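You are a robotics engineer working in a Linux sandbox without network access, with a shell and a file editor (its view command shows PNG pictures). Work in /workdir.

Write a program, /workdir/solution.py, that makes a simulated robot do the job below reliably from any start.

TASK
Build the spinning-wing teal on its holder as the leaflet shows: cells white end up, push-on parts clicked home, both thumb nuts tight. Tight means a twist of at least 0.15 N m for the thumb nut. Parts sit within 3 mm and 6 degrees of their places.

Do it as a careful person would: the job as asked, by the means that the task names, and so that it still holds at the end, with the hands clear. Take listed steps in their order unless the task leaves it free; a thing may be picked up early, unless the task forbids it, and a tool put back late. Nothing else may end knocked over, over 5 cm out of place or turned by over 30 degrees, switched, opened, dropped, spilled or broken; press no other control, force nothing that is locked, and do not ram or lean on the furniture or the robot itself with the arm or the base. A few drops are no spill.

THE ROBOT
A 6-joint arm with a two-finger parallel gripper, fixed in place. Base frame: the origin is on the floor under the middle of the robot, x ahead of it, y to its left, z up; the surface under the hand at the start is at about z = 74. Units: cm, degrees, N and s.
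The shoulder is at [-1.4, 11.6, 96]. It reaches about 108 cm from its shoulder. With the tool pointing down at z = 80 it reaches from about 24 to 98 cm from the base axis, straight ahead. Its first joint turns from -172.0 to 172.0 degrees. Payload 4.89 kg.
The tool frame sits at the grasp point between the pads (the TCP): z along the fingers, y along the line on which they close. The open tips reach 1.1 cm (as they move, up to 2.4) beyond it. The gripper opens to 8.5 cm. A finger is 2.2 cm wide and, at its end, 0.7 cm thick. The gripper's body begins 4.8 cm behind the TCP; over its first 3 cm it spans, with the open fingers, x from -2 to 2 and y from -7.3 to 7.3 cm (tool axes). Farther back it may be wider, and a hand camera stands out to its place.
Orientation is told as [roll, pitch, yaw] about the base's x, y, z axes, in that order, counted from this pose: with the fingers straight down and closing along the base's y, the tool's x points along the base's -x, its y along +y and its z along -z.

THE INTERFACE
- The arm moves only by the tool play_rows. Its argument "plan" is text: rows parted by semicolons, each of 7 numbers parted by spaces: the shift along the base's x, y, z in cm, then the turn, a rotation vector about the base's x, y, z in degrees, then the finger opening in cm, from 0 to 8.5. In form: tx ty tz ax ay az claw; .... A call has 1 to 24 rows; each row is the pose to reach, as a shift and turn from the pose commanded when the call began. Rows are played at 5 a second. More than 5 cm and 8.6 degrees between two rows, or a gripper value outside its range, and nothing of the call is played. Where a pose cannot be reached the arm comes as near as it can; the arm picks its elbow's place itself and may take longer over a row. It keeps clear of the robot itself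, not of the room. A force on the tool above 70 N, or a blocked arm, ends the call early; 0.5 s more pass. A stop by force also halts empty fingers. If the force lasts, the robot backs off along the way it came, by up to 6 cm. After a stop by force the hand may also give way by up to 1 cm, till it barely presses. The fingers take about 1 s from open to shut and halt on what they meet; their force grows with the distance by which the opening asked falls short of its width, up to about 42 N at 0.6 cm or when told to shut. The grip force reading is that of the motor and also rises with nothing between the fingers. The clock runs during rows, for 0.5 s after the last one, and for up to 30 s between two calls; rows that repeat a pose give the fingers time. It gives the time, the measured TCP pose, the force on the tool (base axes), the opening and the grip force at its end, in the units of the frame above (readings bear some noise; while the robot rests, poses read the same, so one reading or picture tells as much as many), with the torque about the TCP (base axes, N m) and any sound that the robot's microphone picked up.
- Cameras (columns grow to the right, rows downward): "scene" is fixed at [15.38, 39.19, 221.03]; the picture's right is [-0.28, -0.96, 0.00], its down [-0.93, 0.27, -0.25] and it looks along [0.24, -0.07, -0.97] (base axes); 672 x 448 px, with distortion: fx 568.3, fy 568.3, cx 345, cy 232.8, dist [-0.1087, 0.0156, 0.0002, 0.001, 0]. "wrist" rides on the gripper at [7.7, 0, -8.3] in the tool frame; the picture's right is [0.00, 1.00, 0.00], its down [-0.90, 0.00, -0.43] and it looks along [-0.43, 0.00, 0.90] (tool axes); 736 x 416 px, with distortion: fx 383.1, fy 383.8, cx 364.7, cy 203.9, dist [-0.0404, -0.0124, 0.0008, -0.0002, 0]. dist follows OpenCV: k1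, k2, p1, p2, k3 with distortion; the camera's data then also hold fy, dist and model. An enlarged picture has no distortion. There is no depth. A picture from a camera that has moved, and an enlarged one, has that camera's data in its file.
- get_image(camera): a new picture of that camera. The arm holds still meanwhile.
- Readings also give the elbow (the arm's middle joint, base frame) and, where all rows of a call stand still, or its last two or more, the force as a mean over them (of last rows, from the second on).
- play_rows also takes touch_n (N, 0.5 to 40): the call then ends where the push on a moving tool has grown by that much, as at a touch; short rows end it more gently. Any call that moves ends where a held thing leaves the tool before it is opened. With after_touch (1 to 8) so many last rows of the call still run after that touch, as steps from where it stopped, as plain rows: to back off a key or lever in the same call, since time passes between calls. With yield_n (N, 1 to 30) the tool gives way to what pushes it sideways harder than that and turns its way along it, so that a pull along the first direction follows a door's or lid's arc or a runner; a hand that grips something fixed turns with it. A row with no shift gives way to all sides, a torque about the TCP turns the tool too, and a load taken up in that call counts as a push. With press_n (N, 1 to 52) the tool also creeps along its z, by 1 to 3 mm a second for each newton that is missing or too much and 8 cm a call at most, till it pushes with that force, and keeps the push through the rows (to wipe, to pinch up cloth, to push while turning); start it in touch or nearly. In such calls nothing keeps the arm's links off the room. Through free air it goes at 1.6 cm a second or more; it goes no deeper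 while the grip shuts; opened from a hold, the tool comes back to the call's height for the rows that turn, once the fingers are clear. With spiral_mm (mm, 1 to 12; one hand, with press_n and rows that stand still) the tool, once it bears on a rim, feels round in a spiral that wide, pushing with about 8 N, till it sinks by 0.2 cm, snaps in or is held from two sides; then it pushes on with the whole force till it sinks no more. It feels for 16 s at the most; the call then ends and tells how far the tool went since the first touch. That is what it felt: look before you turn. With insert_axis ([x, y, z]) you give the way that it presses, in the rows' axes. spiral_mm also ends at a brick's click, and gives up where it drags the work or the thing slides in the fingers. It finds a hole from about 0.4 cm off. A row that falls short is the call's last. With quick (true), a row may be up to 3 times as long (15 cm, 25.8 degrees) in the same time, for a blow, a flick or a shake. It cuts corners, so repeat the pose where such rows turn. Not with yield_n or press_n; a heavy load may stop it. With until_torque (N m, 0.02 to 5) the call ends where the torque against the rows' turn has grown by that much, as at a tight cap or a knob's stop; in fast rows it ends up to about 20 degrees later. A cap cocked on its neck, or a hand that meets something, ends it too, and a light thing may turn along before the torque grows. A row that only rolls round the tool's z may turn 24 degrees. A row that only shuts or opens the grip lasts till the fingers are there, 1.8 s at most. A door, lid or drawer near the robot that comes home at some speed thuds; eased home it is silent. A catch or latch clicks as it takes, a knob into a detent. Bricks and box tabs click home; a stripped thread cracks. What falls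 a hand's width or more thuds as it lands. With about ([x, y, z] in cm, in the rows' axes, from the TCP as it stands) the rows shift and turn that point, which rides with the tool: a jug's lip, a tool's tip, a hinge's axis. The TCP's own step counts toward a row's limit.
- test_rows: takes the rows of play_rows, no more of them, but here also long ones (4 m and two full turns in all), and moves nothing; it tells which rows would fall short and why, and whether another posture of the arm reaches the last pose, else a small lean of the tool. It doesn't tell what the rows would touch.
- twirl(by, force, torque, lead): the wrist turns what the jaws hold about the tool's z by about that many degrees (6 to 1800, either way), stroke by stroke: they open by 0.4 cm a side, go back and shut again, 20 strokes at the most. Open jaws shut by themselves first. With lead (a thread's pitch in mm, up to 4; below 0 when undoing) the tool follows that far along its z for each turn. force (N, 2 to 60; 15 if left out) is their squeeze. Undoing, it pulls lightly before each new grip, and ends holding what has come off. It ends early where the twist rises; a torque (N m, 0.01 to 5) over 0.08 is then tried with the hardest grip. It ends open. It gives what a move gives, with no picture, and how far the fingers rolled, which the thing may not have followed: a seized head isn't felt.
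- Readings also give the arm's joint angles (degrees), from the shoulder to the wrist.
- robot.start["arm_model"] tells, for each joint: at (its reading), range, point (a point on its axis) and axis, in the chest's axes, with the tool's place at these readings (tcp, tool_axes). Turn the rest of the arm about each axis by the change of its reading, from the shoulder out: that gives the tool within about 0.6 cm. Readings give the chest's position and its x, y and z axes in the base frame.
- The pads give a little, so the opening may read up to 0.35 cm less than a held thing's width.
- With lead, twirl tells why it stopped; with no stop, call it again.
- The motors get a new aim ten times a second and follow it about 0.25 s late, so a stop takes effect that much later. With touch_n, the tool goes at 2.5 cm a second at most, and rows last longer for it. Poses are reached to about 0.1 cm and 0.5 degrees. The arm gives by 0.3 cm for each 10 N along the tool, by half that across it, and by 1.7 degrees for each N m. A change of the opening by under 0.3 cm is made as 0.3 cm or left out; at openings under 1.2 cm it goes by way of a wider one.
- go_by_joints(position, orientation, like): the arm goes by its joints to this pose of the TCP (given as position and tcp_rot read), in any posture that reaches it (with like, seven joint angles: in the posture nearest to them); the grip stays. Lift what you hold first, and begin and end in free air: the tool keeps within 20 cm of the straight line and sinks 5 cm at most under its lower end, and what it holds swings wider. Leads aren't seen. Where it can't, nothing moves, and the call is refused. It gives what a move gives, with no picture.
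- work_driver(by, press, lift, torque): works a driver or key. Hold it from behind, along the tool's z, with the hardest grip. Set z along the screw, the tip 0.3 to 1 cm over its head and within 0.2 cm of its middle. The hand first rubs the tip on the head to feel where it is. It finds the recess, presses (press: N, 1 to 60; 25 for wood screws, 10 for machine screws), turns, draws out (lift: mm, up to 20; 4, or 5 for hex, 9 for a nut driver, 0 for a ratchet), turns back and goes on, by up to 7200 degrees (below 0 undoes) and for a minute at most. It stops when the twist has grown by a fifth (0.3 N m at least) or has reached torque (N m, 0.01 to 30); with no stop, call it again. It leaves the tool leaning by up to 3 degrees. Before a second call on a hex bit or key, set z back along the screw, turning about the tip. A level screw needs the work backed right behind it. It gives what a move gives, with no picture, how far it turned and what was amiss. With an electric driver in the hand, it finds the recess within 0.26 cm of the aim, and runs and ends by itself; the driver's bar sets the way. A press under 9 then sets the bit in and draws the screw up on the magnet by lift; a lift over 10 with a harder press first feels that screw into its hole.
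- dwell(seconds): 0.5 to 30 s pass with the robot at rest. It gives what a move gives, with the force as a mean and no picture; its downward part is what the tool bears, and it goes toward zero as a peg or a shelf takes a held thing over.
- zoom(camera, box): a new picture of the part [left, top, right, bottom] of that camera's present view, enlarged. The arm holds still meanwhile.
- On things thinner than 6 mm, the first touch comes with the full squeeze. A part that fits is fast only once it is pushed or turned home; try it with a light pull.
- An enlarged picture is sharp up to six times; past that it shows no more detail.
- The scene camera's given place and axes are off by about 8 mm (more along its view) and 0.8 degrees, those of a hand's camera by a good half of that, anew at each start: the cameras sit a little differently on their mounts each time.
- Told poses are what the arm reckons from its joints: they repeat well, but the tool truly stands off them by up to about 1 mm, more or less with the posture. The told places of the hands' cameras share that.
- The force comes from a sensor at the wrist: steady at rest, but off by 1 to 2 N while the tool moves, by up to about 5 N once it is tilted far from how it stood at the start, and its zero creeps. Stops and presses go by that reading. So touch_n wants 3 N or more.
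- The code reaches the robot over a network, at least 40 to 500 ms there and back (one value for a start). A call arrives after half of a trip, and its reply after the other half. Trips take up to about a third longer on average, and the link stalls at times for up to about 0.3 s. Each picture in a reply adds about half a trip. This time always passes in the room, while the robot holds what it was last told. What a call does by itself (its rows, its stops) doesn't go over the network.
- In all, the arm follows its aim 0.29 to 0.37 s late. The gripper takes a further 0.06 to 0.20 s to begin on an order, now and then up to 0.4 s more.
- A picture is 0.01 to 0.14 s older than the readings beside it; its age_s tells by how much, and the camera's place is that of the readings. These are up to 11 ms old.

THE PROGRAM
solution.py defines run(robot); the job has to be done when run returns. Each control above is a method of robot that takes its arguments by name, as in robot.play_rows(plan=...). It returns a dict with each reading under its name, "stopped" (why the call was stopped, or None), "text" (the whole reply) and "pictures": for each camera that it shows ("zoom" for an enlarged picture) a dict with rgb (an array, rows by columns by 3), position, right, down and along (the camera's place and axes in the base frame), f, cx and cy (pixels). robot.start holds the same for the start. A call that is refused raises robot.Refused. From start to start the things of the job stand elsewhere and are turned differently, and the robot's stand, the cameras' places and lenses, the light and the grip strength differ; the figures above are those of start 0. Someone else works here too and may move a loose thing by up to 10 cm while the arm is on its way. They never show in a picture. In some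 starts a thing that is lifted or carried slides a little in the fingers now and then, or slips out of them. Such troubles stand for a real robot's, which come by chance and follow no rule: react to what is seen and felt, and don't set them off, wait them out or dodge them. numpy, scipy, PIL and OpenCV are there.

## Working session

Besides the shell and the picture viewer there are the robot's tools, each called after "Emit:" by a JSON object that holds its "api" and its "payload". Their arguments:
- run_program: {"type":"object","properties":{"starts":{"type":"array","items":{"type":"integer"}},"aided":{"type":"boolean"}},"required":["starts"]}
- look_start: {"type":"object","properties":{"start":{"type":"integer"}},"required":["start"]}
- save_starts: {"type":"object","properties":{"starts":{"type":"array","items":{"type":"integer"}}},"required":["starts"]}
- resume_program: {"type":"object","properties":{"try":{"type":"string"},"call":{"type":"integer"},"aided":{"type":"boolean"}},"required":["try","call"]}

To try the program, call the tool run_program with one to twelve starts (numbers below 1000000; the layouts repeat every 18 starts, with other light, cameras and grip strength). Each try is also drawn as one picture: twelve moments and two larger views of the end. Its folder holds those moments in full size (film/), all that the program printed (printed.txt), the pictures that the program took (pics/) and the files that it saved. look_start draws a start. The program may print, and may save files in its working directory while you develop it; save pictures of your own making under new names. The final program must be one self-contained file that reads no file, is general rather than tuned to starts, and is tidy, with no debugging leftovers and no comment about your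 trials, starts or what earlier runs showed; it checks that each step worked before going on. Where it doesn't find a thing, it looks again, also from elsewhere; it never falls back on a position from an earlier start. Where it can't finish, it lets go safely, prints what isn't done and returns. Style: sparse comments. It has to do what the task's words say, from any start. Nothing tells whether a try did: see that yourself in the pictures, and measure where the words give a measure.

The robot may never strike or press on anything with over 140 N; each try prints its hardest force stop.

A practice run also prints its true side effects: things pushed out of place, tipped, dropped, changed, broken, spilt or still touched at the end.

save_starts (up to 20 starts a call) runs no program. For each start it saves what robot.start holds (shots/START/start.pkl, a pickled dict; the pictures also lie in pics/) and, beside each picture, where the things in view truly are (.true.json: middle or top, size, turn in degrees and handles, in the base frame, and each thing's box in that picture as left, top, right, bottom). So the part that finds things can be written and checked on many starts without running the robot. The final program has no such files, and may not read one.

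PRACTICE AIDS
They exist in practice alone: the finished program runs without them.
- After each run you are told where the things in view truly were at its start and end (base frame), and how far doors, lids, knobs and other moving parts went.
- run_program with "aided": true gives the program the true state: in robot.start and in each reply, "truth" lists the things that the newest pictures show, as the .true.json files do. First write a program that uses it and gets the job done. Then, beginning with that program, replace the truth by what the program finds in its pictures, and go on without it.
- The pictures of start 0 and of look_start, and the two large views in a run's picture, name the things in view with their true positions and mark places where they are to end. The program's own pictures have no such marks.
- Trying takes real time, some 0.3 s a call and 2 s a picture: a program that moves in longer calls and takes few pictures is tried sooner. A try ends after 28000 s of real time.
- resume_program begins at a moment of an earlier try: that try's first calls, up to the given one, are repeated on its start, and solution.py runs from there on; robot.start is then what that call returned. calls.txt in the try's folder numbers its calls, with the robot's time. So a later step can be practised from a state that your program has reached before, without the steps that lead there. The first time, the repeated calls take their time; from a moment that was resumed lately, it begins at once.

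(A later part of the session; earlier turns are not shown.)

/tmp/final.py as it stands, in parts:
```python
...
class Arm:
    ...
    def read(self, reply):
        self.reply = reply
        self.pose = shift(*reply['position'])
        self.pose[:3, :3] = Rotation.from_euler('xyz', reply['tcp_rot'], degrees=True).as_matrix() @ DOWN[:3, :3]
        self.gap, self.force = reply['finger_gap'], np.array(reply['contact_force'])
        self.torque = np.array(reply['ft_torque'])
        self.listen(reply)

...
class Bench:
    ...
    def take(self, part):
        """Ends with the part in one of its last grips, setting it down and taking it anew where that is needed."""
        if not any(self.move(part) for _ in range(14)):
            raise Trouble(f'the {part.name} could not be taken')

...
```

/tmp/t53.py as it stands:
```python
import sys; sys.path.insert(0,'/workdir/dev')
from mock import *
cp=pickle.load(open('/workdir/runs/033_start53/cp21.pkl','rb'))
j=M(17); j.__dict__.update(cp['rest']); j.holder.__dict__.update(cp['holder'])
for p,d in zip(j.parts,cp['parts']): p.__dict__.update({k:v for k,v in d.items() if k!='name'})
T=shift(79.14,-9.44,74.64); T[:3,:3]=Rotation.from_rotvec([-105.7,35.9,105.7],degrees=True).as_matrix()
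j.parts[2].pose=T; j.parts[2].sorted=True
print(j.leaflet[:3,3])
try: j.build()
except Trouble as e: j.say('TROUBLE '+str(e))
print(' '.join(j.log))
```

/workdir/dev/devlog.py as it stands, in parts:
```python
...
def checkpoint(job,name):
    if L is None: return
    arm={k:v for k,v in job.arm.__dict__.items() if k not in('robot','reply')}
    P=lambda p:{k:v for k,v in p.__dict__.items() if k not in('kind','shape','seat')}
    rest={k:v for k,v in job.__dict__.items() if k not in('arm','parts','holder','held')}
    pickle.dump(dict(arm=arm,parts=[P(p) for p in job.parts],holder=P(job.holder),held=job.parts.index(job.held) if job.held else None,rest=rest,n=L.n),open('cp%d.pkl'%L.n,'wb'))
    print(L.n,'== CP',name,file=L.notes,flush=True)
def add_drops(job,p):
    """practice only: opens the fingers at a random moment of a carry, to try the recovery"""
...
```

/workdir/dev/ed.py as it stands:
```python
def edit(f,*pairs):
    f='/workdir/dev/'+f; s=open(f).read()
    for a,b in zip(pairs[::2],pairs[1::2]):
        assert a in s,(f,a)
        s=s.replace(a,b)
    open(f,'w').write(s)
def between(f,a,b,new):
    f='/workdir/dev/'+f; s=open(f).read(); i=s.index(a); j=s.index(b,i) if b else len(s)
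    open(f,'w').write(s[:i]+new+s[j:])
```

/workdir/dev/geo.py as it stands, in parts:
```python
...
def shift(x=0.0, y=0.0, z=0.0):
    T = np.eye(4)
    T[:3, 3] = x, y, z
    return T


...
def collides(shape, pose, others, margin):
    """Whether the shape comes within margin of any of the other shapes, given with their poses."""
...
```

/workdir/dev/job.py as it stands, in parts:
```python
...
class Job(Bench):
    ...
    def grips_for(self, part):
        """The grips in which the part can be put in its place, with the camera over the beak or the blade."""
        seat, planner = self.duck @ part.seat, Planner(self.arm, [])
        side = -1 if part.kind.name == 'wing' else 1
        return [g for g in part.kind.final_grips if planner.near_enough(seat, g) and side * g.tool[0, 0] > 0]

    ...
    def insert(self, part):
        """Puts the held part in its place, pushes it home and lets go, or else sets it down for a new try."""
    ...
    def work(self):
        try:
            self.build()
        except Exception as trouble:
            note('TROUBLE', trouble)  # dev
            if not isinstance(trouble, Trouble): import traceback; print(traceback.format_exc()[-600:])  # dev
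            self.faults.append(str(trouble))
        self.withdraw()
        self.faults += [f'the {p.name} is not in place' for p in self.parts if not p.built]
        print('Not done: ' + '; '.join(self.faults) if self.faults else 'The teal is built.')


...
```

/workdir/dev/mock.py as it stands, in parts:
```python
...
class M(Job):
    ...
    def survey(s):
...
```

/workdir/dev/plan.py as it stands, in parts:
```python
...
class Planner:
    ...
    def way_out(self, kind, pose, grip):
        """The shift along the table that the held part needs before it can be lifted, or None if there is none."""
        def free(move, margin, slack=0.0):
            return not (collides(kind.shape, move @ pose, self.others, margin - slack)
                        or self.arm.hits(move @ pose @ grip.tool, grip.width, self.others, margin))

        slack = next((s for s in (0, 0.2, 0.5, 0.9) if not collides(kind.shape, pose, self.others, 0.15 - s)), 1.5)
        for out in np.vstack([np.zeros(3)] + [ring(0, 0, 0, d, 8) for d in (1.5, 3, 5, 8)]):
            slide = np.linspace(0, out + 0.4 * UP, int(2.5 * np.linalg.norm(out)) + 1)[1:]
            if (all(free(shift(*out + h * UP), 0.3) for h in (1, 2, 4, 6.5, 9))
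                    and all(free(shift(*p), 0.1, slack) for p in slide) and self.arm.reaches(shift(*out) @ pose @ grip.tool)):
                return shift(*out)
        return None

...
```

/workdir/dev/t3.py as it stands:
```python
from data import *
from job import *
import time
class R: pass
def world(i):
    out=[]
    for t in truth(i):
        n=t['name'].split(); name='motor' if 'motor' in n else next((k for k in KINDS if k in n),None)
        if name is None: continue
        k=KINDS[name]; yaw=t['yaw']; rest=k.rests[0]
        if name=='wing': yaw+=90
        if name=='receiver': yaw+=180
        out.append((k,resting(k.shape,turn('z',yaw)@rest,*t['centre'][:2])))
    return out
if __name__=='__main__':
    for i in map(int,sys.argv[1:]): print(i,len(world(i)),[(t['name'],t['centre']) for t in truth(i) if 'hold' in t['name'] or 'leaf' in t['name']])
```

```bash
cd /workdir/dev; python3 - <<'E'
from ed import *
edit('plan.py', "slack = next((s for s in (0, 0.2, 0.5, 0.9) if not collides(kind.shape, pose, self.others, 0.15 - s)), 1.5)",
"slack = next((s for s in (0, 0.08, 0.2, 0.5, 0.9) if not collides(kind.shape, pose, self.others, 0.1 - s)), 1.5)")
E
python3 mock.py 12; python3 /tmp/t53.py
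```

```text
12 11s 1481 moto>0@66,-2 bell moto rece>0@64,0 rece44>45@64,-2 rece cell brid tail back nut head9>8@64,-18 head44>45@66,-19 head wing
[81.2735049  12.02421567 74.02097131]
head37 >54@70,4 bell moto receiver~leaflet rece45 >45@68,-4 rece cell brid tail17 >18@55,7 tail back nut nut8 >8@48,46 nut head wing
```

Emit:
{"api": "run_program", "payload": {"starts": [110,111,112,113,114,115,116,117,118,119,120,121]}}

```text
start 110: the program ran to its end; ended at 78 s after 22 calls; force stops 0; side effects: none; picture: runs/035_start110/film.png
truly, at the start (base frame, cm): battery cell middle [41.1, 25.7, 75.6], turned 40.0 degrees; battery cell middle [52.9, 81.3, 75.6], turned -151.0 degrees; teal tail middle [71.2, -0.3, 74.4], turned 175.0 degrees; back shell middle [62.7, 60.0, 77.2], turned 169.0 degrees; belly shell middle [59.3, 41.4, 78.5], turned -14.0 degrees; wing motor middle [66.2, 20.7, 76.2], turned -75.0 degrees; battery bridge middle [42.4, 62.4, 74.5], turned -55.0 degrees; remote receiver middle [66.3, 12.2, 74.6], turned -45.0 degrees; thumb nut middle [63.4, 71.8, 74.7], turned 171.0 degrees; thumb nut middle [66.7, 76.8, 74.7], turned 2.0 degrees; teal head middle [79.5, 21.4, 75.7], turned 91.0 degrees; decoy wing middle [49.1, -2.8, 76.0], turned 1.0 degrees; decoy wing middle [59.2, -2.3, 76.0], turned -3.0 degrees
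truly, at the end (base frame, cm): battery cell middle [41.1, 25.7, 75.6], turned 40.0 degrees; battery cell middle [52.9, 81.3, 75.6], turned -151.0 degrees; teal tail middle [71.2, -0.3, 74.4], turned 175.0 degrees; back shell middle [62.7, 60.0, 77.2], turned 169.0 degrees; belly shell middle [59.3, 41.4, 78.5], turned -14.0 degrees; wing motor middle [66.2, 20.7, 76.2], turned -75.0 degrees; battery bridge middle [42.4, 62.4, 74.5], turned -55.0 degrees; remote receiver middle [66.3, 12.2, 74.6], turned -45.0 degrees; thumb nut middle [63.4, 71.8, 74.7], turned 171.0 degrees; thumb nut middle [66.7, 76.8, 74.7], turned 2.0 degrees; teal head middle [79.5, 21.4, 75.7], turned 91.0 degrees; decoy wing middle [49.1, -2.8, 76.0], turned 1.0 degrees; decoy wing middle [59.2, -2.3, 76.0], turned -3.0 degrees; leaflet middle [93.6, 29.6, 87.3], turned -90.0 degrees
  File "/workdir/dev/job.py", line 339, in build
    checkpoint(self, 'survey')  # dev
    ~~~~~~~~~~^^^^^^^^^^^^^^^^
  File "/workdir/dev/devlog.py", line 41, in checkpoint
    pickle.dump(dict(arm=arm,parts=[P(p) for p in job.parts],holder=P(job.holder),held=job.parts.index(job.held) if job.held else None,rest=rest,n=L.n),open('cp%d.pkl'%L.n,'wb'))
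    ~~~~~~~~~~~^^^^^^^^^^^^^^^^^^^^^^^^^^^^^^^^^^^^^^^^^^^^^^^^^^^^^^^^^^^^^^^^^^^^^^^^^^^^^^^^^^^^^^^^^^^^^^^^^^^^^^^^^^^^^^^^^^^^^^^^^^^^^^^^^^^^^^^^^^^^^^^^^^^^^^^^^^^^^^^^^^^
AttributeError: Can't get local object 'add_drops.<locals>.nfollow'

Not done: Can't get local object 'add_drops.<locals>.nfollow'; the belly shell is not in place; the wing motor is not in place; the receiver is not in place; the front cell is not in place; the rear cell is not in place; the battery bridge is not in place; the tail is not in place; the back shell is not in place; the front thumb nut is not in place; the rear thumb nut is not in place; the head is not in place; the right wing is not in place; the left wing is not in place

start 111: the program ran to its end; ended at 79 s after 22 calls; force stops 0; side effects: none; picture: runs/035_start111/film.png
truly, at the start (base frame, cm): battery cell middle [52.7, 29.9, 75.6], turned 163.0 degrees; battery cell middle [54.4, 64.9, 75.6], turned 49.0 degrees; teal tail middle [77.9, 24.7, 74.4], turned -95.0 degrees; back shell middle [73.3, 73.9, 77.2], turned -175.0 degrees; belly shell middle [61.6, 50.3, 78.5], turned -164.0 degrees; wing motor middle [80.0, 1.9, 76.2], turned -68.0 degrees; battery bridge middle [49.5, 72.9, 74.5], turned -100.0 degrees; remote receiver middle [56.1, 18.7, 74.6], turned -120.0 degrees; thumb nut middle [82.4, 55.2, 74.7], turned 94.0 degrees; thumb nut middle [49.4, 66.1, 74.7], turned -6.0 degrees; teal head middle [80.5, 34.6, 75.7], turned 6.0 degrees; decoy wing middle [54.3, -4.0, 76.0], turned 0.0 degrees; decoy wing middle [63.7, -1.9, 76.0], turned -2.0 degrees
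truly, at the end (base frame, cm): battery cell middle [52.7, 29.9, 75.6], turned 163.0 degrees; battery cell middle [54.4, 64.9, 75.6], turned 49.0 degrees; teal tail middle [77.9, 24.7, 74.4], turned -95.0 degrees; back shell middle [73.3, 73.9, 77.2], turned -175.0 degrees; belly shell middle [61.6, 50.3, 78.5], turned -164.0 degrees; wing motor middle [80.0, 1.9, 76.2], turned -68.0 degrees; battery bridge middle [49.5, 72.9, 74.5], turned -100.0 degrees; remote receiver middle [56.1, 18.7, 74.6], turned -120.0 degrees; thumb nut middle [82.4, 55.2, 74.7], turned 94.0 degrees; thumb nut middle [49.4, 66.1, 74.7], turned -6.0 degrees; teal head middle [80.5, 34.6, 75.7], turned 6.0 degrees; decoy wing middle [54.3, -4.0, 76.0], turned 0.0 degrees; decoy wing middle [63.7, -1.9, 76.0], turned -2.0 degrees; leaflet middle [98.1, 31.3, 87.3], turned -90.0 degrees
  File "/workdir/dev/job.py", line 339, in build
    checkpoint(self, 'survey')  # dev
    ~~~~~~~~~~^^^^^^^^^^^^^^^^
  File "/workdir/dev/devlog.py", line 41, in checkpoint
    pickle.dump(dict(arm=arm,parts=[P(p) for p in job.parts],holder=P(job.holder),held=job.parts.index(job.held) if job.held else None,rest=rest,n=L.n),open('cp%d.pkl'%L.n,'wb'))
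    ~~~~~~~~~~~^^^^^^^^^^^^^^^^^^^^^^^^^^^^^^^^^^^^^^^^^^^^^^^^^^^^^^^^^^^^^^^^^^^^^^^^^^^^^^^^^^^^^^^^^^^^^^^^^^^^^^^^^^^^^^^^^^^^^^^^^^^^^^^^^^^^^^^^^^^^^^^^^^^^^^^^^^^^^^^^^^^
AttributeError: Can't get local object 'add_drops.<locals>.nfollow'

Not done: Can't get local object 'add_drops.<locals>.nfollow'; the belly shell is not in place; the wing motor is not in place; the receiver is not in place; the front cell is not in place; the rear cell is not in place; the battery bridge is not in place; the tail is not in place; the back shell is not in place; the front thumb nut is not in place; the rear thumb nut is not in place; the head is not in place; the right wing is not in place; the left wing is not in place

start 112: the program ran to its end; ended at 67 s after 22 calls; force stops 0; side effects: none; picture: runs/035_start112/film.png
truly, at the start (base frame, cm): battery cell middle [46.1, 18.6, 75.6], turned -173.0 degrees; battery cell middle [41.9, 59.4, 75.6], turned -57.0 degrees; teal tail middle [41.1, -17.1, 74.4], turned -58.0 degrees; back shell middle [60.9, 49.5, 77.2], turned -179.0 degrees; belly shell middle [55.1, 33.1, 78.5], turned -10.0 degrees; wing motor middle [52.8, 10.9, 76.2], turned -87.0 degrees; battery bridge middle [55.8, 65.4, 74.5], turned -126.0 degrees; remote receiver middle [76.1, 15.8, 74.6], turned -145.0 degrees; thumb nut middle [66.6, 60.9, 74.7], turned 123.0 degrees; thumb nut middle [73.2, 60.1, 74.7], turned 138.0 degrees; teal head middle [75.1, -9.1, 75.7], turned 172.0 degrees; decoy wing middle [49.8, -12.6, 76.0], turned -2.0 degrees; decoy wing middle [60.3, -14.0, 76.0], turned 0.0 degrees
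truly, at the end (base frame, cm): battery cell middle [46.1, 18.6, 75.6], turned -173.0 degrees; battery cell middle [41.9, 59.4, 75.6], turned -57.0 degrees; teal tail middle [41.1, -17.1, 74.4], turned -58.0 degrees; back shell middle [60.9, 49.5, 77.2], turned -179.0 degrees; belly shell middle [55.1, 33.1, 78.5], turned -10.0 degrees; wing motor middle [52.8, 10.9, 76.2], turned -87.0 degrees; battery bridge middle [55.8, 65.4, 74.5], turned -126.0 degrees; remote receiver middle [76.1, 15.8, 74.6], turned -145.0 degrees; thumb nut middle [66.6, 60.9, 74.7], turned 123.0 degrees; thumb nut middle [73.2, 60.1, 74.7], turned 138.0 degrees; teal head middle [75.1, -9.1, 75.7], turned 172.0 degrees; decoy wing middle [49.8, -12.6, 76.0], turned -2.0 degrees; decoy wing middle [60.3, -14.0, 76.0], turned 0.0 degrees; leaflet middle [92.5, 10.7, 87.3], turned -91.0 degrees
  File "/workdir/dev/job.py", line 339, in build
    checkpoint(self, 'survey')  # dev
    ~~~~~~~~~~^^^^^^^^^^^^^^^^
  File "/workdir/dev/devlog.py", line 41, in checkpoint
    pickle.dump(dict(arm=arm,parts=[P(p) for p in job.parts],holder=P(job.holder),held=job.parts.index(job.held) if job.held else None,rest=rest,n=L.n),open('cp%d.pkl'%L.n,'wb'))
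    ~~~~~~~~~~~^^^^^^^^^^^^^^^^^^^^^^^^^^^^^^^^^^^^^^^^^^^^^^^^^^^^^^^^^^^^^^^^^^^^^^^^^^^^^^^^^^^^^^^^^^^^^^^^^^^^^^^^^^^^^^^^^^^^^^^^^^^^^^^^^^^^^^^^^^^^^^^^^^^^^^^^^^^^^^^^^^^
AttributeError: Can't get local object 'add_drops.<locals>.nfollow'

Not done: Can't get local object 'add_drops.<locals>.nfollow'; the belly shell is not in place; the wing motor is not in place; the receiver is not in place; the front cell is not in place; the rear cell is not in place; the battery bridge is not in place; the tail is not in place; the back shell is not in place; the front thumb nut is not in place; the rear thumb nut is not in place; the head is not in place; the right wing is not in place; the left wing is not in place

start 113: the program ran to its end; ended at 70 s after 22 calls; force stops 0; side effects: none; picture: runs/035_start113/film.png
truly, at the start (base frame, cm): battery cell middle [34.8, 35.2, 75.6], turned -59.0 degrees; battery cell middle [38.3, 69.4, 75.6], turned -41.0 degrees; teal tail middle [37.1, 4.5, 74.4], turned -15.0 degrees; back shell middle [62.6, 52.0, 77.2], turned -168.0 degrees; belly shell middle [54.5, 27.9, 78.5], turned -175.0 degrees; wing motor middle [47.9, 2.8, 76.2], turned -64.0 degrees; battery bridge middle [39.3, 62.4, 74.5], turned -178.0 degrees; remote receiver middle [34.8, -11.6, 74.6], turned -143.0 degrees; thumb nut middle [48.4, 67.6, 74.7], turned -62.0 degrees; thumb nut middle [70.5, 67.3, 74.7], turned 75.0 degrees; teal head middle [69.1, 8.1, 75.7], turned 124.0 degrees; decoy wing middle [44.3, -14.0, 76.0], turned 0.0 degrees; decoy wing middle [53.8, -14.5, 76.0], turned -1.0 degrees; leaflet middle [87.5, 16.7, 87.3], turned -92.0 degrees
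truly, at the end (base frame, cm): battery cell middle [34.8, 35.2, 75.6], turned -59.0 degrees; battery cell middle [38.3, 69.4, 75.6], turned -41.0 degrees; teal tail middle [37.1, 4.5, 74.4], turned -15.0 degrees; back shell middle [62.6, 52.0, 77.2], turned -168.0 degrees; belly shell middle [54.5, 27.9, 78.5], turned -175.0 degrees; wing motor middle [47.9, 2.8, 76.2], turned -64.0 degrees; battery bridge middle [39.3, 62.4, 74.5], turned -178.0 degrees; remote receiver middle [34.8, -11.6, 74.6], turned -143.0 degrees; thumb nut middle [48.4, 67.6, 74.7], turned -62.0 degrees; thumb nut middle [70.5, 67.3, 74.7], turned 75.0 degrees; teal head middle [69.1, 8.1, 75.7], turned 124.0 degrees; decoy wing middle [44.3, -14.0, 76.0], turned 0.0 degrees; decoy wing middle [53.8, -14.5, 76.0], turned -1.0 degrees; leaflet middle [87.5, 16.7, 87.3], turned -92.0 degrees
  File "/workdir/dev/job.py", line 339, in build
    checkpoint(self, 'survey')  # dev
    ~~~~~~~~~~^^^^^^^^^^^^^^^^
  File "/workdir/dev/devlog.py", line 41, in checkpoint
    pickle.dump(dict(arm=arm,parts=[P(p) for p in job.parts],holder=P(job.holder),held=job.parts.index(job.held) if job.held else None,rest=rest,n=L.n),open('cp%d.pkl'%L.n,'wb'))
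    ~~~~~~~~~~~^^^^^^^^^^^^^^^^^^^^^^^^^^^^^^^^^^^^^^^^^^^^^^^^^^^^^^^^^^^^^^^^^^^^^^^^^^^^^^^^^^^^^^^^^^^^^^^^^^^^^^^^^^^^^^^^^^^^^^^^^^^^^^^^^^^^^^^^^^^^^^^^^^^^^^^^^^^^^^^^^^^
AttributeError: Can't get local object 'add_drops.<locals>.nfollow'

Not done: Can't get local object 'add_drops.<locals>.nfollow'; the belly shell is not in place; the wing motor is not in place; the receiver is not in place; the front cell is not in place; the rear cell is not in place; the battery bridge is not in place; the tail is not in place; the back shell is not in place; the front thumb nut is not in place; the rear thumb nut is not in place; the head is not in place; the right wing is not in place; the left wing is not in place

start 114: the program ran to its end; ended at 66 s after 22 calls; force stops 0; side effects: none; picture: runs/035_start114/film.png
truly, at the start (base frame, cm): battery cell middle [57.6, 14.0, 75.6], turned 23.0 degrees; battery cell middle [60.2, 56.2, 75.6], turned -78.0 degrees; teal tail middle [50.8, 13.2, 74.4], turned 113.0 degrees; back shell middle [68.7, 42.1, 77.2], turned -180.0 degrees; belly shell middle [56.1, 25.5, 78.5], turned 179.0 degrees; wing motor middle [60.3, 0.2, 76.2], turned -117.0 degrees; battery bridge middle [52.0, 53.4, 74.5], turned 17.0 degrees; remote receiver middle [45.8, -8.5, 74.6], turned 125.0 degrees; thumb nut middle [76.3, 51.5, 74.7], turned 112.0 degrees; thumb nut middle [45.3, 42.6, 74.7], turned 28.0 degrees; teal head middle [75.5, 7.7, 75.7], turned -142.0 degrees; decoy wing middle [54.3, -24.0, 76.0], turned 0.0 degrees; decoy wing middle [65.3, -24.0, 76.0], turned 0.0 degrees
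truly, at the end (base frame, cm): battery cell middle [57.6, 14.0, 75.6], turned 23.0 degrees; teal tail middle [50.8, 13.2, 74.4], turned 113.0 degrees; back shell middle [68.7, 42.1, 77.2], turned -180.0 degrees; belly shell middle [56.1, 25.5, 78.5], turned 179.0 degrees; wing motor middle [60.3, 0.2, 76.2], turned -117.0 degrees; remote receiver middle [45.8, -8.5, 74.6], turned 125.0 degrees; thumb nut middle [76.3, 51.5, 74.7], turned 112.0 degrees; thumb nut middle [45.3, 42.6, 74.7], turned 28.0 degrees; teal head middle [75.5, 7.7, 75.7], turned -142.0 degrees; decoy wing middle [54.3, -24.0, 76.0], turned 0.0 degrees; decoy wing middle [65.3, -24.0, 76.0], turned 0.0 degrees; leaflet middle [92.3, 12.5, 87.3], turned -89.0 degrees
  File "/workdir/dev/job.py", line 339, in build
    checkpoint(self, 'survey')  # dev
    ~~~~~~~~~~^^^^^^^^^^^^^^^^
  File "/workdir/dev/devlog.py", line 41, in checkpoint
    pickle.dump(dict(arm=arm,parts=[P(p) for p in job.parts],holder=P(job.holder),held=job.parts.index(job.held) if job.held else None,rest=rest,n=L.n),open('cp%d.pkl'%L.n,'wb'))
    ~~~~~~~~~~~^^^^^^^^^^^^^^^^^^^^^^^^^^^^^^^^^^^^^^^^^^^^^^^^^^^^^^^^^^^^^^^^^^^^^^^^^^^^^^^^^^^^^^^^^^^^^^^^^^^^^^^^^^^^^^^^^^^^^^^^^^^^^^^^^^^^^^^^^^^^^^^^^^^^^^^^^^^^^^^^^^^
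AttributeError: Can't get local object 'add_drops.<locals>.nfollow'

Not done: Can't get local object 'add_drops.<locals>.nfollow'; the belly shell is not in place; the wing motor is not in place; the receiver is not in place; the front cell is not in place; the rear cell is not in place; the battery bridge is not in place; the tail is not in place; the back shell is not in place; the front thumb nut is not in place; the rear thumb nut is not in place; the head is not in place; the right wing is not in place; the left wing is not in place

start 115: the program ran to its end; ended at 71 s after 22 calls; force stops 0; side effects: none; picture: runs/035_start115/film.png
truly, at the start (base frame, cm): battery cell middle [50.7, 31.6, 75.6], turned -60.0 degrees; battery cell middle [67.2, 54.4, 75.6], turned -168.0 degrees; teal tail middle [53.7, 6.0, 74.4], turned -29.0 degrees; back shell middle [61.1, 42.5, 77.2], turned 176.0 degrees; belly shell middle [69.0, 23.7, 78.5], turned -173.0 degrees; wing motor middle [65.9, 0.0, 76.2], turned 101.0 degrees; battery bridge middle [47.3, 67.8, 74.5], turned -106.0 degrees; remote receiver middle [44.6, 2.8, 74.6], turned -11.0 degrees; thumb nut middle [68.0, 60.9, 74.7], turned 69.0 degrees; thumb nut middle [53.9, 52.1, 74.7], turned -32.0 degrees; teal head middle [78.2, -7.2, 75.7], turned -51.0 degrees; decoy wing middle [54.3, -19.0, 76.0], turned 0.0 degrees; decoy wing middle [65.1, -17.7, 76.0], turned -5.0 degrees
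truly, at the end (base frame, cm): battery cell middle [50.7, 31.6, 75.6], turned -60.0 degrees; battery cell middle [67.2, 54.4, 75.6], turned -168.0 degrees; teal tail middle [53.7, 6.0, 74.4], turned -29.0 degrees; back shell middle [61.1, 42.5, 77.2], turned 176.0 degrees; belly shell middle [69.0, 23.7, 78.5], turned -173.0 degrees; wing motor middle [65.9, 0.0, 76.2], turned 101.0 degrees; battery bridge middle [47.3, 67.8, 74.5], turned -106.0 degrees; remote receiver middle [44.6, 2.8, 74.6], turned -11.0 degrees; thumb nut middle [68.0, 60.9, 74.7], turned 69.0 degrees; thumb nut middle [53.9, 52.1, 74.7], turned -32.0 degrees; teal head middle [78.2, -7.2, 75.7], turned -51.0 degrees; decoy wing middle [54.3, -19.0, 76.0], turned 0.0 degrees; decoy wing middle [65.1, -17.7, 76.0], turned -5.0 degrees; leaflet middle [96.1, 21.6, 87.3], turned -91.0 degrees
  File "/workdir/dev/job.py", line 339, in build
    checkpoint(self, 'survey')  # dev
    ~~~~~~~~~~^^^^^^^^^^^^^^^^
  File "/workdir/dev/devlog.py", line 41, in checkpoint
    pickle.dump(dict(arm=arm,parts=[P(p) for p in job.parts],holder=P(job.holder),held=job.parts.index(job.held) if job.held else None,rest=rest,n=L.n),open('cp%d.pkl'%L.n,'wb'))
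    ~~~~~~~~~~~^^^^^^^^^^^^^^^^^^^^^^^^^^^^^^^^^^^^^^^^^^^^^^^^^^^^^^^^^^^^^^^^^^^^^^^^^^^^^^^^^^^^^^^^^^^^^^^^^^^^^^^^^^^^^^^^^^^^^^^^^^^^^^^^^^^^^^^^^^^^^^^^^^^^^^^^^^^^^^^^^^^
AttributeError: Can't get local object 'add_drops.<locals>.nfollow'

Not done: Can't get local object 'add_drops.<locals>.nfollow'; the belly shell is not in place; the wing motor is not in place; the receiver is not in place; the front cell is not in place; the rear cell is not in place; the battery bridge is not in place; the tail is not in place; the back shell is not in place; the front thumb nut is not in place; the rear thumb nut is not in place; the head is not in place; the right wing is not in place; the left wing is not in place

start 116: the program ran to its end; ended at 67 s after 22 calls; force stops 0; side effects: none; picture: runs/035_start116/film.png
truly, at the start (base frame, cm): battery cell middle [35.4, 8.5, 75.6], turned 52.0 degrees; battery cell middle [38.2, 62.3, 75.6], turned -14.0 degrees; teal tail middle [65.0, 20.4, 74.4], turned -162.0 degrees; back shell middle [53.4, 50.0, 77.2], turned -178.0 degrees; belly shell middle [47.5, 32.3, 78.5], turned -171.0 degrees; wing motor middle [60.6, 9.6, 76.2], turned -27.0 degrees; battery bridge middle [35.3, 50.6, 74.5], turned 159.0 degrees; remote receiver middle [65.7, 30.9, 74.6], turned 84.0 degrees; thumb nut middle [36.8, 69.0, 74.7], turned 122.0 degrees; teal head middle [60.4, -2.8, 75.7], turned 13.0 degrees; decoy wing middle [39.0, -12.8, 76.0], turned 0.0 degrees; decoy wing middle [49.5, -11.6, 76.0], turned -1.0 degrees; leaflet middle [82.5, 20.6, 87.3], turned -92.0 degrees
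truly, at the end (base frame, cm): battery cell middle [35.4, 8.5, 75.6], turned 52.0 degrees; battery cell middle [38.2, 62.3, 75.6], turned -14.0 degrees; teal tail middle [65.0, 20.4, 74.4], turned -162.0 degrees; back shell middle [53.4, 50.0, 77.2], turned -178.0 degrees; belly shell middle [47.5, 32.3, 78.5], turned -171.0 degrees; wing motor middle [60.6, 9.6, 76.2], turned -27.0 degrees; battery bridge middle [35.3, 50.6, 74.5], turned 159.0 degrees; remote receiver middle [65.7, 30.9, 74.6], turned 84.0 degrees; thumb nut middle [36.8, 69.0, 74.7], turned 122.0 degrees; thumb nut middle [59.5, 65.6, 74.7], turned 168.0 degrees; teal head middle [60.4, -2.8, 75.7], turned 13.0 degrees; decoy wing middle [39.0, -12.8, 76.0], turned 0.0 degrees; decoy wing middle [49.5, -11.6, 76.0], turned -1.0 degrees; leaflet middle [82.5, 20.6, 87.3], turned -92.0 degrees
  File "/workdir/dev/job.py", line 339, in build
    checkpoint(self, 'survey')  # dev
    ~~~~~~~~~~^^^^^^^^^^^^^^^^
  File "/workdir/dev/devlog.py", line 41, in checkpoint
    pickle.dump(dict(arm=arm,parts=[P(p) for p in job.parts],holder=P(job.holder),held=job.parts.index(job.held) if job.held else None,rest=rest,n=L.n),open('cp%d.pkl'%L.n,'wb'))
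    ~~~~~~~~~~~^^^^^^^^^^^^^^^^^^^^^^^^^^^^^^^^^^^^^^^^^^^^^^^^^^^^^^^^^^^^^^^^^^^^^^^^^^^^^^^^^^^^^^^^^^^^^^^^^^^^^^^^^^^^^^^^^^^^^^^^^^^^^^^^^^^^^^^^^^^^^^^^^^^^^^^^^^^^^^^^^^^
AttributeError: Can't get local object 'add_drops.<locals>.nfollow'

Not done: Can't get local object 'add_drops.<locals>.nfollow'; the belly shell is not in place; the wing motor is not in place; the receiver is not in place; the front cell is not in place; the rear cell is not in place; the battery bridge is not in place; the tail is not in place; the back shell is not in place; the front thumb nut is not in place; the rear thumb nut is not in place; the head is not in place; the right wing is not in place; the left wing is not in place

start 117: the program ran to its end; ended at 71 s after 22 calls; force stops 0; side effects: none; picture: runs/035_start117/film.png
truly, at the start (base frame, cm): battery cell middle [42.9, 11.5, 75.6], turned -148.0 degrees; battery cell middle [58.9, 73.5, 75.6], turned 177.0 degrees; teal tail middle [39.6, -14.7, 74.4], turned -49.0 degrees; back shell middle [61.3, 49.0, 77.2], turned -180.0 degrees; belly shell middle [54.6, 34.9, 78.5], turned 174.0 degrees; wing motor middle [55.8, 4.3, 76.2], turned -48.0 degrees; battery bridge middle [50.5, 64.6, 74.5], turned -94.0 degrees; remote receiver middle [64.7, 10.8, 74.6], turned 26.0 degrees; thumb nut middle [62.8, 68.2, 74.7], turned -125.0 degrees; thumb nut middle [80.1, 55.6, 74.7], turned -54.0 degrees; teal head middle [75.0, 34.3, 75.7], turned -19.0 degrees; decoy wing middle [49.5, -12.0, 76.0], turned -5.0 degrees; decoy wing middle [60.3, -14.0, 76.0], turned 0.0 degrees
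truly, at the end (base frame, cm): battery cell middle [42.9, 11.5, 75.6], turned -148.0 degrees; teal tail middle [39.6, -14.7, 74.4], turned -49.0 degrees; back shell middle [61.3, 49.0, 77.2], turned -180.0 degrees; belly shell middle [54.6, 34.9, 78.5], turned 174.0 degrees; wing motor middle [55.8, 4.3, 76.2], turned -48.0 degrees; battery bridge middle [50.5, 64.6, 74.5], turned -94.0 degrees; remote receiver middle [64.7, 10.8, 74.6], turned 26.0 degrees; thumb nut middle [80.1, 55.6, 74.7], turned -54.0 degrees; teal head middle [75.0, 34.3, 75.7], turned -19.0 degrees; decoy wing middle [49.5, -12.0, 76.0], turned -5.0 degrees; decoy wing middle [60.3, -14.0, 76.0], turned 0.0 degrees; leaflet middle [91.6, 22.8, 87.3], turned -90.0 degrees
  File "/workdir/dev/job.py", line 339, in build
    checkpoint(self, 'survey')  # dev
    ~~~~~~~~~~^^^^^^^^^^^^^^^^
  File "/workdir/dev/devlog.py", line 41, in checkpoint
    pickle.dump(dict(arm=arm,parts=[P(p) for p in job.parts],holder=P(job.holder),held=job.parts.index(job.held) if job.held else None,rest=rest,n=L.n),open('cp%d.pkl'%L.n,'wb'))
    ~~~~~~~~~~~^^^^^^^^^^^^^^^^^^^^^^^^^^^^^^^^^^^^^^^^^^^^^^^^^^^^^^^^^^^^^^^^^^^^^^^^^^^^^^^^^^^^^^^^^^^^^^^^^^^^^^^^^^^^^^^^^^^^^^^^^^^^^^^^^^^^^^^^^^^^^^^^^^^^^^^^^^^^^^^^^^^
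AttributeError: Can't get local object 'add_drops.<locals>.nfollow'

Not done: Can't get local object 'add_drops.<locals>.nfollow'; the belly shell is not in place; the wing motor is not in place; the receiver is not in place; the front cell is not in place; the rear cell is not in place; the battery bridge is not in place; the tail is not in place; the back shell is not in place; the front thumb nut is not in place; the rear thumb nut is not in place; the head is not in place; the right wing is not in place; the left wing is not in place

start 118: the program ran to its end; ended at 71 s after 22 calls; force stops 0; side effects: none; picture: runs/035_start118/film.png
truly, at the start (base frame, cm): battery cell middle [64.1, 19.0, 75.6], turned -6.0 degrees; battery cell middle [63.5, 63.3, 75.6], turned -88.0 degrees; teal tail middle [68.7, -20.0, 74.4], turned 179.0 degrees; back shell middle [57.1, 45.8, 77.2], turned -2.0 degrees; belly shell middle [55.3, 31.6, 78.5], turned 176.0 degrees; wing motor middle [49.0, 5.0, 76.2], turned -66.0 degrees; battery bridge middle [38.3, 57.3, 74.5], turned -5.0 degrees; remote receiver middle [36.1, 24.8, 74.6], turned 126.0 degrees; thumb nut middle [37.8, 48.0, 74.7], turned 147.0 degrees; thumb nut middle [34.0, 66.7, 74.7], turned -69.0 degrees; teal head middle [71.3, 14.4, 75.7], turned -172.0 degrees; decoy wing middle [44.9, -17.5, 76.0], turned 5.0 degrees; decoy wing middle [55.3, -19.0, 76.0], turned 0.0 degrees
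truly, at the end (base frame, cm): battery cell middle [64.1, 19.0, 75.6], turned -6.0 degrees; battery cell middle [63.5, 63.3, 75.6], turned -88.0 degrees; teal tail middle [68.7, -20.0, 74.4], turned 179.0 degrees; back shell middle [57.1, 45.8, 77.2], turned -2.0 degrees; belly shell middle [55.3, 31.6, 78.5], turned 176.0 degrees; wing motor middle [49.0, 5.0, 76.2], turned -66.0 degrees; battery bridge middle [38.3, 57.3, 74.5], turned -5.0 degrees; remote receiver middle [36.1, 24.8, 74.6], turned 126.0 degrees; thumb nut middle [37.8, 48.0, 74.7], turned 147.0 degrees; thumb nut middle [34.0, 66.7, 74.7], turned -69.0 degrees; teal head middle [71.3, 14.4, 75.7], turned -172.0 degrees; decoy wing middle [44.9, -17.5, 76.0], turned 5.0 degrees; decoy wing middle [55.3, -19.0, 76.0], turned 0.0 degrees; leaflet middle [87.0, 10.8, 87.3], turned -90.0 degrees
  File "/workdir/dev/job.py", line 339, in build
    checkpoint(self, 'survey')  # dev
    ~~~~~~~~~~^^^^^^^^^^^^^^^^
  File "/workdir/dev/devlog.py", line 41, in checkpoint
    pickle.dump(dict(arm=arm,parts=[P(p) for p in job.parts],holder=P(job.holder),held=job.parts.index(job.held) if job.held else None,rest=rest,n=L.n),open('cp%d.pkl'%L.n,'wb'))
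    ~~~~~~~~~~~^^^^^^^^^^^^^^^^^^^^^^^^^^^^^^^^^^^^^^^^^^^^^^^^^^^^^^^^^^^^^^^^^^^^^^^^^^^^^^^^^^^^^^^^^^^^^^^^^^^^^^^^^^^^^^^^^^^^^^^^^^^^^^^^^^^^^^^^^^^^^^^^^^^^^^^^^^^^^^^^^^^
AttributeError: Can't get local object 'add_drops.<locals>.nfollow'

Not done: Can't get local object 'add_drops.<locals>.nfollow'; the belly shell is not in place; the wing motor is not in place; the receiver is not in place; the front cell is not in place; the rear cell is not in place; the battery bridge is not in place; the tail is not in place; the back shell is not in place; the front thumb nut is not in place; the rear thumb nut is not in place; the head is not in place; the right wing is not in place; the left wing is not in place

start 119: the program ran to its end; ended at 74 s after 22 calls; force stops 0; side effects: none; picture: runs/035_start119/film.png
truly, at the start (base frame, cm): battery cell middle [47.3, 43.9, 75.6], turned -21.0 degrees; battery cell middle [43.3, 67.9, 75.6], turned 151.0 degrees; teal tail middle [55.5, 8.0, 74.4], turned -27.0 degrees; back shell middle [65.0, 56.5, 77.2], turned 180.0 degrees; belly shell middle [60.1, 34.5, 78.5], turned 2.0 degrees; wing motor middle [54.6, 18.4, 76.2], turned 102.0 degrees; battery bridge middle [62.0, 73.9, 74.5], turned -158.0 degrees; remote receiver middle [65.6, 13.2, 74.6], turned -49.0 degrees; thumb nut middle [44.7, 58.8, 74.7], turned 173.0 degrees; thumb nut middle [54.2, 67.0, 74.7], turned -110.0 degrees; teal head middle [76.7, 2.5, 75.7], turned 153.0 degrees; decoy wing middle [54.0, -7.5, 76.0], turned -3.0 degrees; decoy wing middle [65.3, -9.0, 76.0], turned 0.0 degrees
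truly, at the end (base frame, cm): battery cell middle [47.3, 43.9, 75.6], turned -21.0 degrees; battery cell middle [43.3, 67.9, 75.6], turned 151.0 degrees; teal tail middle [55.5, 8.0, 74.4], turned -27.0 degrees; back shell middle [65.0, 56.5, 77.2], turned 180.0 degrees; belly shell middle [60.1, 34.5, 78.5], turned 2.0 degrees; wing motor middle [54.6, 18.4, 76.2], turned 102.0 degrees; battery bridge middle [62.0, 73.9, 74.5], turned -158.0 degrees; remote receiver middle [65.6, 13.2, 74.6], turned -49.0 degrees; thumb nut middle [44.7, 58.8, 74.7], turned 173.0 degrees; thumb nut middle [54.2, 67.0, 74.7], turned -110.0 degrees; teal head middle [76.7, 2.5, 75.7], turned 153.0 degrees; decoy wing middle [54.0, -7.5, 76.0], turned -3.0 degrees; decoy wing middle [65.3, -9.0, 76.0], turned 0.0 degrees; leaflet middle [92.6, 32.1, 87.3], turned -91.0 degrees
  File "/workdir/dev/job.py", line 339, in build
    checkpoint(self, 'survey')  # dev
    ~~~~~~~~~~^^^^^^^^^^^^^^^^
  File "/workdir/dev/devlog.py", line 41, in checkpoint
    pickle.dump(dict(arm=arm,parts=[P(p) for p in job.parts],holder=P(job.holder),held=job.parts.index(job.held) if job.held else None,rest=rest,n=L.n),open('cp%d.pkl'%L.n,'wb'))
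    ~~~~~~~~~~~^^^^^^^^^^^^^^^^^^^^^^^^^^^^^^^^^^^^^^^^^^^^^^^^^^^^^^^^^^^^^^^^^^^^^^^^^^^^^^^^^^^^^^^^^^^^^^^^^^^^^^^^^^^^^^^^^^^^^^^^^^^^^^^^^^^^^^^^^^^^^^^^^^^^^^^^^^^^^^^^^^^
AttributeError: Can't get local object 'add_drops.<locals>.nfollow'

Not done: Can't get local object 'add_drops.<locals>.nfollow'; the belly shell is not in place; the wing motor is not in place; the receiver is not in place; the front cell is not in place; the rear cell is not in place; the battery bridge is not in place; the tail is not in place; the back shell is not in place; the front thumb nut is not in place; the rear thumb nut is not in place; the head is not in place; the right wing is not in place; the left wing is not in place

start 120: the program ran to its end; ended at 73 s after 22 calls; force stops 0; side effects: none; picture: runs/035_start120/film.png
truly, at the start (base frame, cm): battery cell middle [35.4, 7.1, 75.6], turned 75.0 degrees; battery cell middle [56.7, 59.4, 75.6], turned -61.0 degrees; teal tail middle [47.2, 2.7, 74.4], turned 91.0 degrees; back shell middle [56.2, 47.2, 77.2], turned 174.0 degrees; belly shell middle [50.6, 30.0, 78.5], turned 180.0 degrees; wing motor middle [45.8, 14.1, 76.2], turned -106.0 degrees; battery bridge middle [35.5, 42.6, 74.5], turned -25.0 degrees; remote receiver middle [57.2, 2.9, 74.6], turned -179.0 degrees; thumb nut middle [38.3, 59.0, 74.7], turned -75.0 degrees; thumb nut middle [66.1, 62.5, 74.7], turned 87.0 degrees; teal head middle [77.3, -15.7, 75.7], turned -166.0 degrees; decoy wing middle [45.6, -19.2, 76.0], turned 4.0 degrees; decoy wing middle [55.3, -19.0, 76.0], turned 0.0 degrees
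truly, at the end (base frame, cm): battery cell middle [35.4, 7.1, 75.6], turned 75.0 degrees; battery cell middle [56.7, 59.4, 75.6], turned -61.0 degrees; teal tail middle [47.2, 2.7, 74.4], turned 91.0 degrees; back shell middle [56.2, 47.2, 77.2], turned 174.0 degrees; belly shell middle [50.6, 30.0, 78.5], turned 180.0 degrees; wing motor middle [45.8, 14.1, 76.2], turned -106.0 degrees; battery bridge middle [35.5, 42.6, 74.5], turned -25.0 degrees; remote receiver middle [57.2, 2.9, 74.6], turned -179.0 degrees; thumb nut middle [38.3, 59.0, 74.7], turned -75.0 degrees; thumb nut middle [66.1, 62.5, 74.7], turned 87.0 degrees; teal head middle [77.3, -15.7, 75.7], turned -166.0 degrees; decoy wing middle [45.6, -19.2, 76.0], turned 4.0 degrees; decoy wing middle [55.3, -19.0, 76.0], turned 0.0 degrees; leaflet middle [82.9, 13.3, 87.3], turned -79.0 degrees
  File "/workdir/dev/job.py", line 339, in build
    checkpoint(self, 'survey')  # dev
    ~~~~~~~~~~^^^^^^^^^^^^^^^^
  File "/workdir/dev/devlog.py", line 41, in checkpoint
    pickle.dump(dict(arm=arm,parts=[P(p) for p in job.parts],holder=P(job.holder),held=job.parts.index(job.held) if job.held else None,rest=rest,n=L.n),open('cp%d.pkl'%L.n,'wb'))
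    ~~~~~~~~~~~^^^^^^^^^^^^^^^^^^^^^^^^^^^^^^^^^^^^^^^^^^^^^^^^^^^^^^^^^^^^^^^^^^^^^^^^^^^^^^^^^^^^^^^^^^^^^^^^^^^^^^^^^^^^^^^^^^^^^^^^^^^^^^^^^^^^^^^^^^^^^^^^^^^^^^^^^^^^^^^^^^^
AttributeError: Can't get local object 'add_drops.<locals>.nfollow'

Not done: Can't get local object 'add_drops.<locals>.nfollow'; the belly shell is not in place; the wing motor is not in place; the receiver is not in place; the front cell is not in place; the rear cell is not in place; the battery bridge is not in place; the tail is not in place; the back shell is not in place; the front thumb nut is not in place; the rear thumb nut is not in place; the head is not in place; the right wing is not in place; the left wing is not in place

start 121: the program ran to its end; ended at 68 s after 22 calls; force stops 0; side effects: none; picture: runs/035_start121/film.png
truly, at the start (base frame, cm): battery cell middle [33.7, 14.8, 75.6], turned -140.0 degrees; battery cell middle [37.0, 54.6, 75.6], turned 66.0 degrees; teal tail middle [56.9, -7.5, 74.4], turned -17.0 degrees; back shell middle [51.3, 39.0, 77.2], turned -180.0 degrees; belly shell middle [44.1, 25.0, 78.5], turned 7.0 degrees; wing motor middle [42.9, -6.6, 76.2], turned -119.0 degrees; battery bridge middle [48.5, 55.4, 74.5], turned -171.0 degrees; remote receiver middle [31.9, -11.5, 74.6], turned -104.0 degrees; thumb nut middle [70.4, 36.7, 74.7], turned -22.0 degrees; thumb nut middle [43.8, 47.7, 74.7], turned 105.0 degrees; teal head middle [37.9, 7.0, 75.7], turned 56.0 degrees; decoy wing middle [40.0, -21.8, 76.0], turned 2.0 degrees; decoy wing middle [50.3, -24.0, 76.0], turned 0.0 degrees
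truly, at the end (base frame, cm): battery cell middle [33.7, 14.8, 75.6], turned -140.0 degrees; teal tail middle [56.9, -7.5, 74.4], turned -17.0 degrees; back shell middle [51.3, 39.0, 77.2], turned -180.0 degrees; belly shell middle [44.1, 25.0, 78.5], turned 7.0 degrees; wing motor middle [42.9, -6.6, 76.2], turned -119.0 degrees; remote receiver middle [31.9, -11.5, 74.6], turned -104.0 degrees; thumb nut middle [70.4, 36.7, 74.7], turned -22.0 degrees; thumb nut middle [43.8, 47.7, 74.7], turned 105.0 degrees; teal head middle [37.9, 7.0, 75.7], turned 56.0 degrees; decoy wing middle [40.0, -21.8, 76.0], turned 2.0 degrees; decoy wing middle [50.3, -24.0, 76.0], turned 0.0 degrees; leaflet middle [74.6, 2.2, 87.3], turned -97.0 degrees
  File "/workdir/dev/job.py", line 339, in build
    checkpoint(self, 'survey')  # dev
    ~~~~~~~~~~^^^^^^^^^^^^^^^^
  File "/workdir/dev/devlog.py", line 41, in checkpoint
    pickle.dump(dict(arm=arm,parts=[P(p) for p in job.parts],holder=P(job.holder),held=job.parts.index(job.held) if job.held else None,rest=rest,n=L.n),open('cp%d.pkl'%L.n,'wb'))
    ~~~~~~~~~~~^^^^^^^^^^^^^^^^^^^^^^^^^^^^^^^^^^^^^^^^^^^^^^^^^^^^^^^^^^^^^^^^^^^^^^^^^^^^^^^^^^^^^^^^^^^^^^^^^^^^^^^^^^^^^^^^^^^^^^^^^^^^^^^^^^^^^^^^^^^^^^^^^^^^^^^^^^^^^^^^^^^
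AttributeError: Can't get local object 'add_drops.<locals>.nfollow'

Not done: Can't get local object 'add_drops.<locals>.nfollow'; the belly shell is not in place; the wing motor is not in place; the receiver is not in place; the front cell is not in place; the rear cell is not in place; the battery bridge is not in place; the tail is not in place; the back shell is not in place; the front thumb nut is not in place; the rear thumb nut is not in place; the head is not in place; the right wing is not in place; the left wing is not in place
```

```bash
cd /workdir/dev; python3 - <<'E'
from ed import *
edit('devlog.py', "if k not in('robot','reply')}", "if k not in('robot','reply','follow')}", "if k not in('arm','parts','holder','held')}", "if k not in('arm','parts','holder','held','pick')}")
edit('job.py', """        self.faults += [f'the {p.name} is not in place' for p in self.parts if not p.built]
""", """        missing = [p.name for p in self.parts if not p.built]
        if missing:
            self.faults.append('not in place: ' + ', '.join(missing))
""", "print(traceback.format_exc()[-600:])", "open('exc.txt', 'w').write(traceback.format_exc())")
E
mkdir -p /tmp/tt; cd /tmp/tt; python3 - <<'E'
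import sys; sys.path.insert(0,'/workdir/dev')
from mock import *
import types
j=M(3); devlog.L=types.SimpleNamespace(n=1,notes=open('n.txt','w'),_f=open('l.txt','w'),job=j); devlog.add_drops(j,1.0)
del j.arm.job; j.survey(); j.duck=j.holder.pose@shift(2.2,0,4); devlog.checkpoint(j,'x'); j.arm.job=j
for p in j.parts: p.grips=j.grips_for(p)
j.take(j.parts[0])
try: j.insert(j.parts[0])
except Slipped: print('slipped',open('n.txt').read())
E
```

```text
slipped 1 == CP x
1 DROP belly shell 11 [-1.40 0.00 6.30]
```

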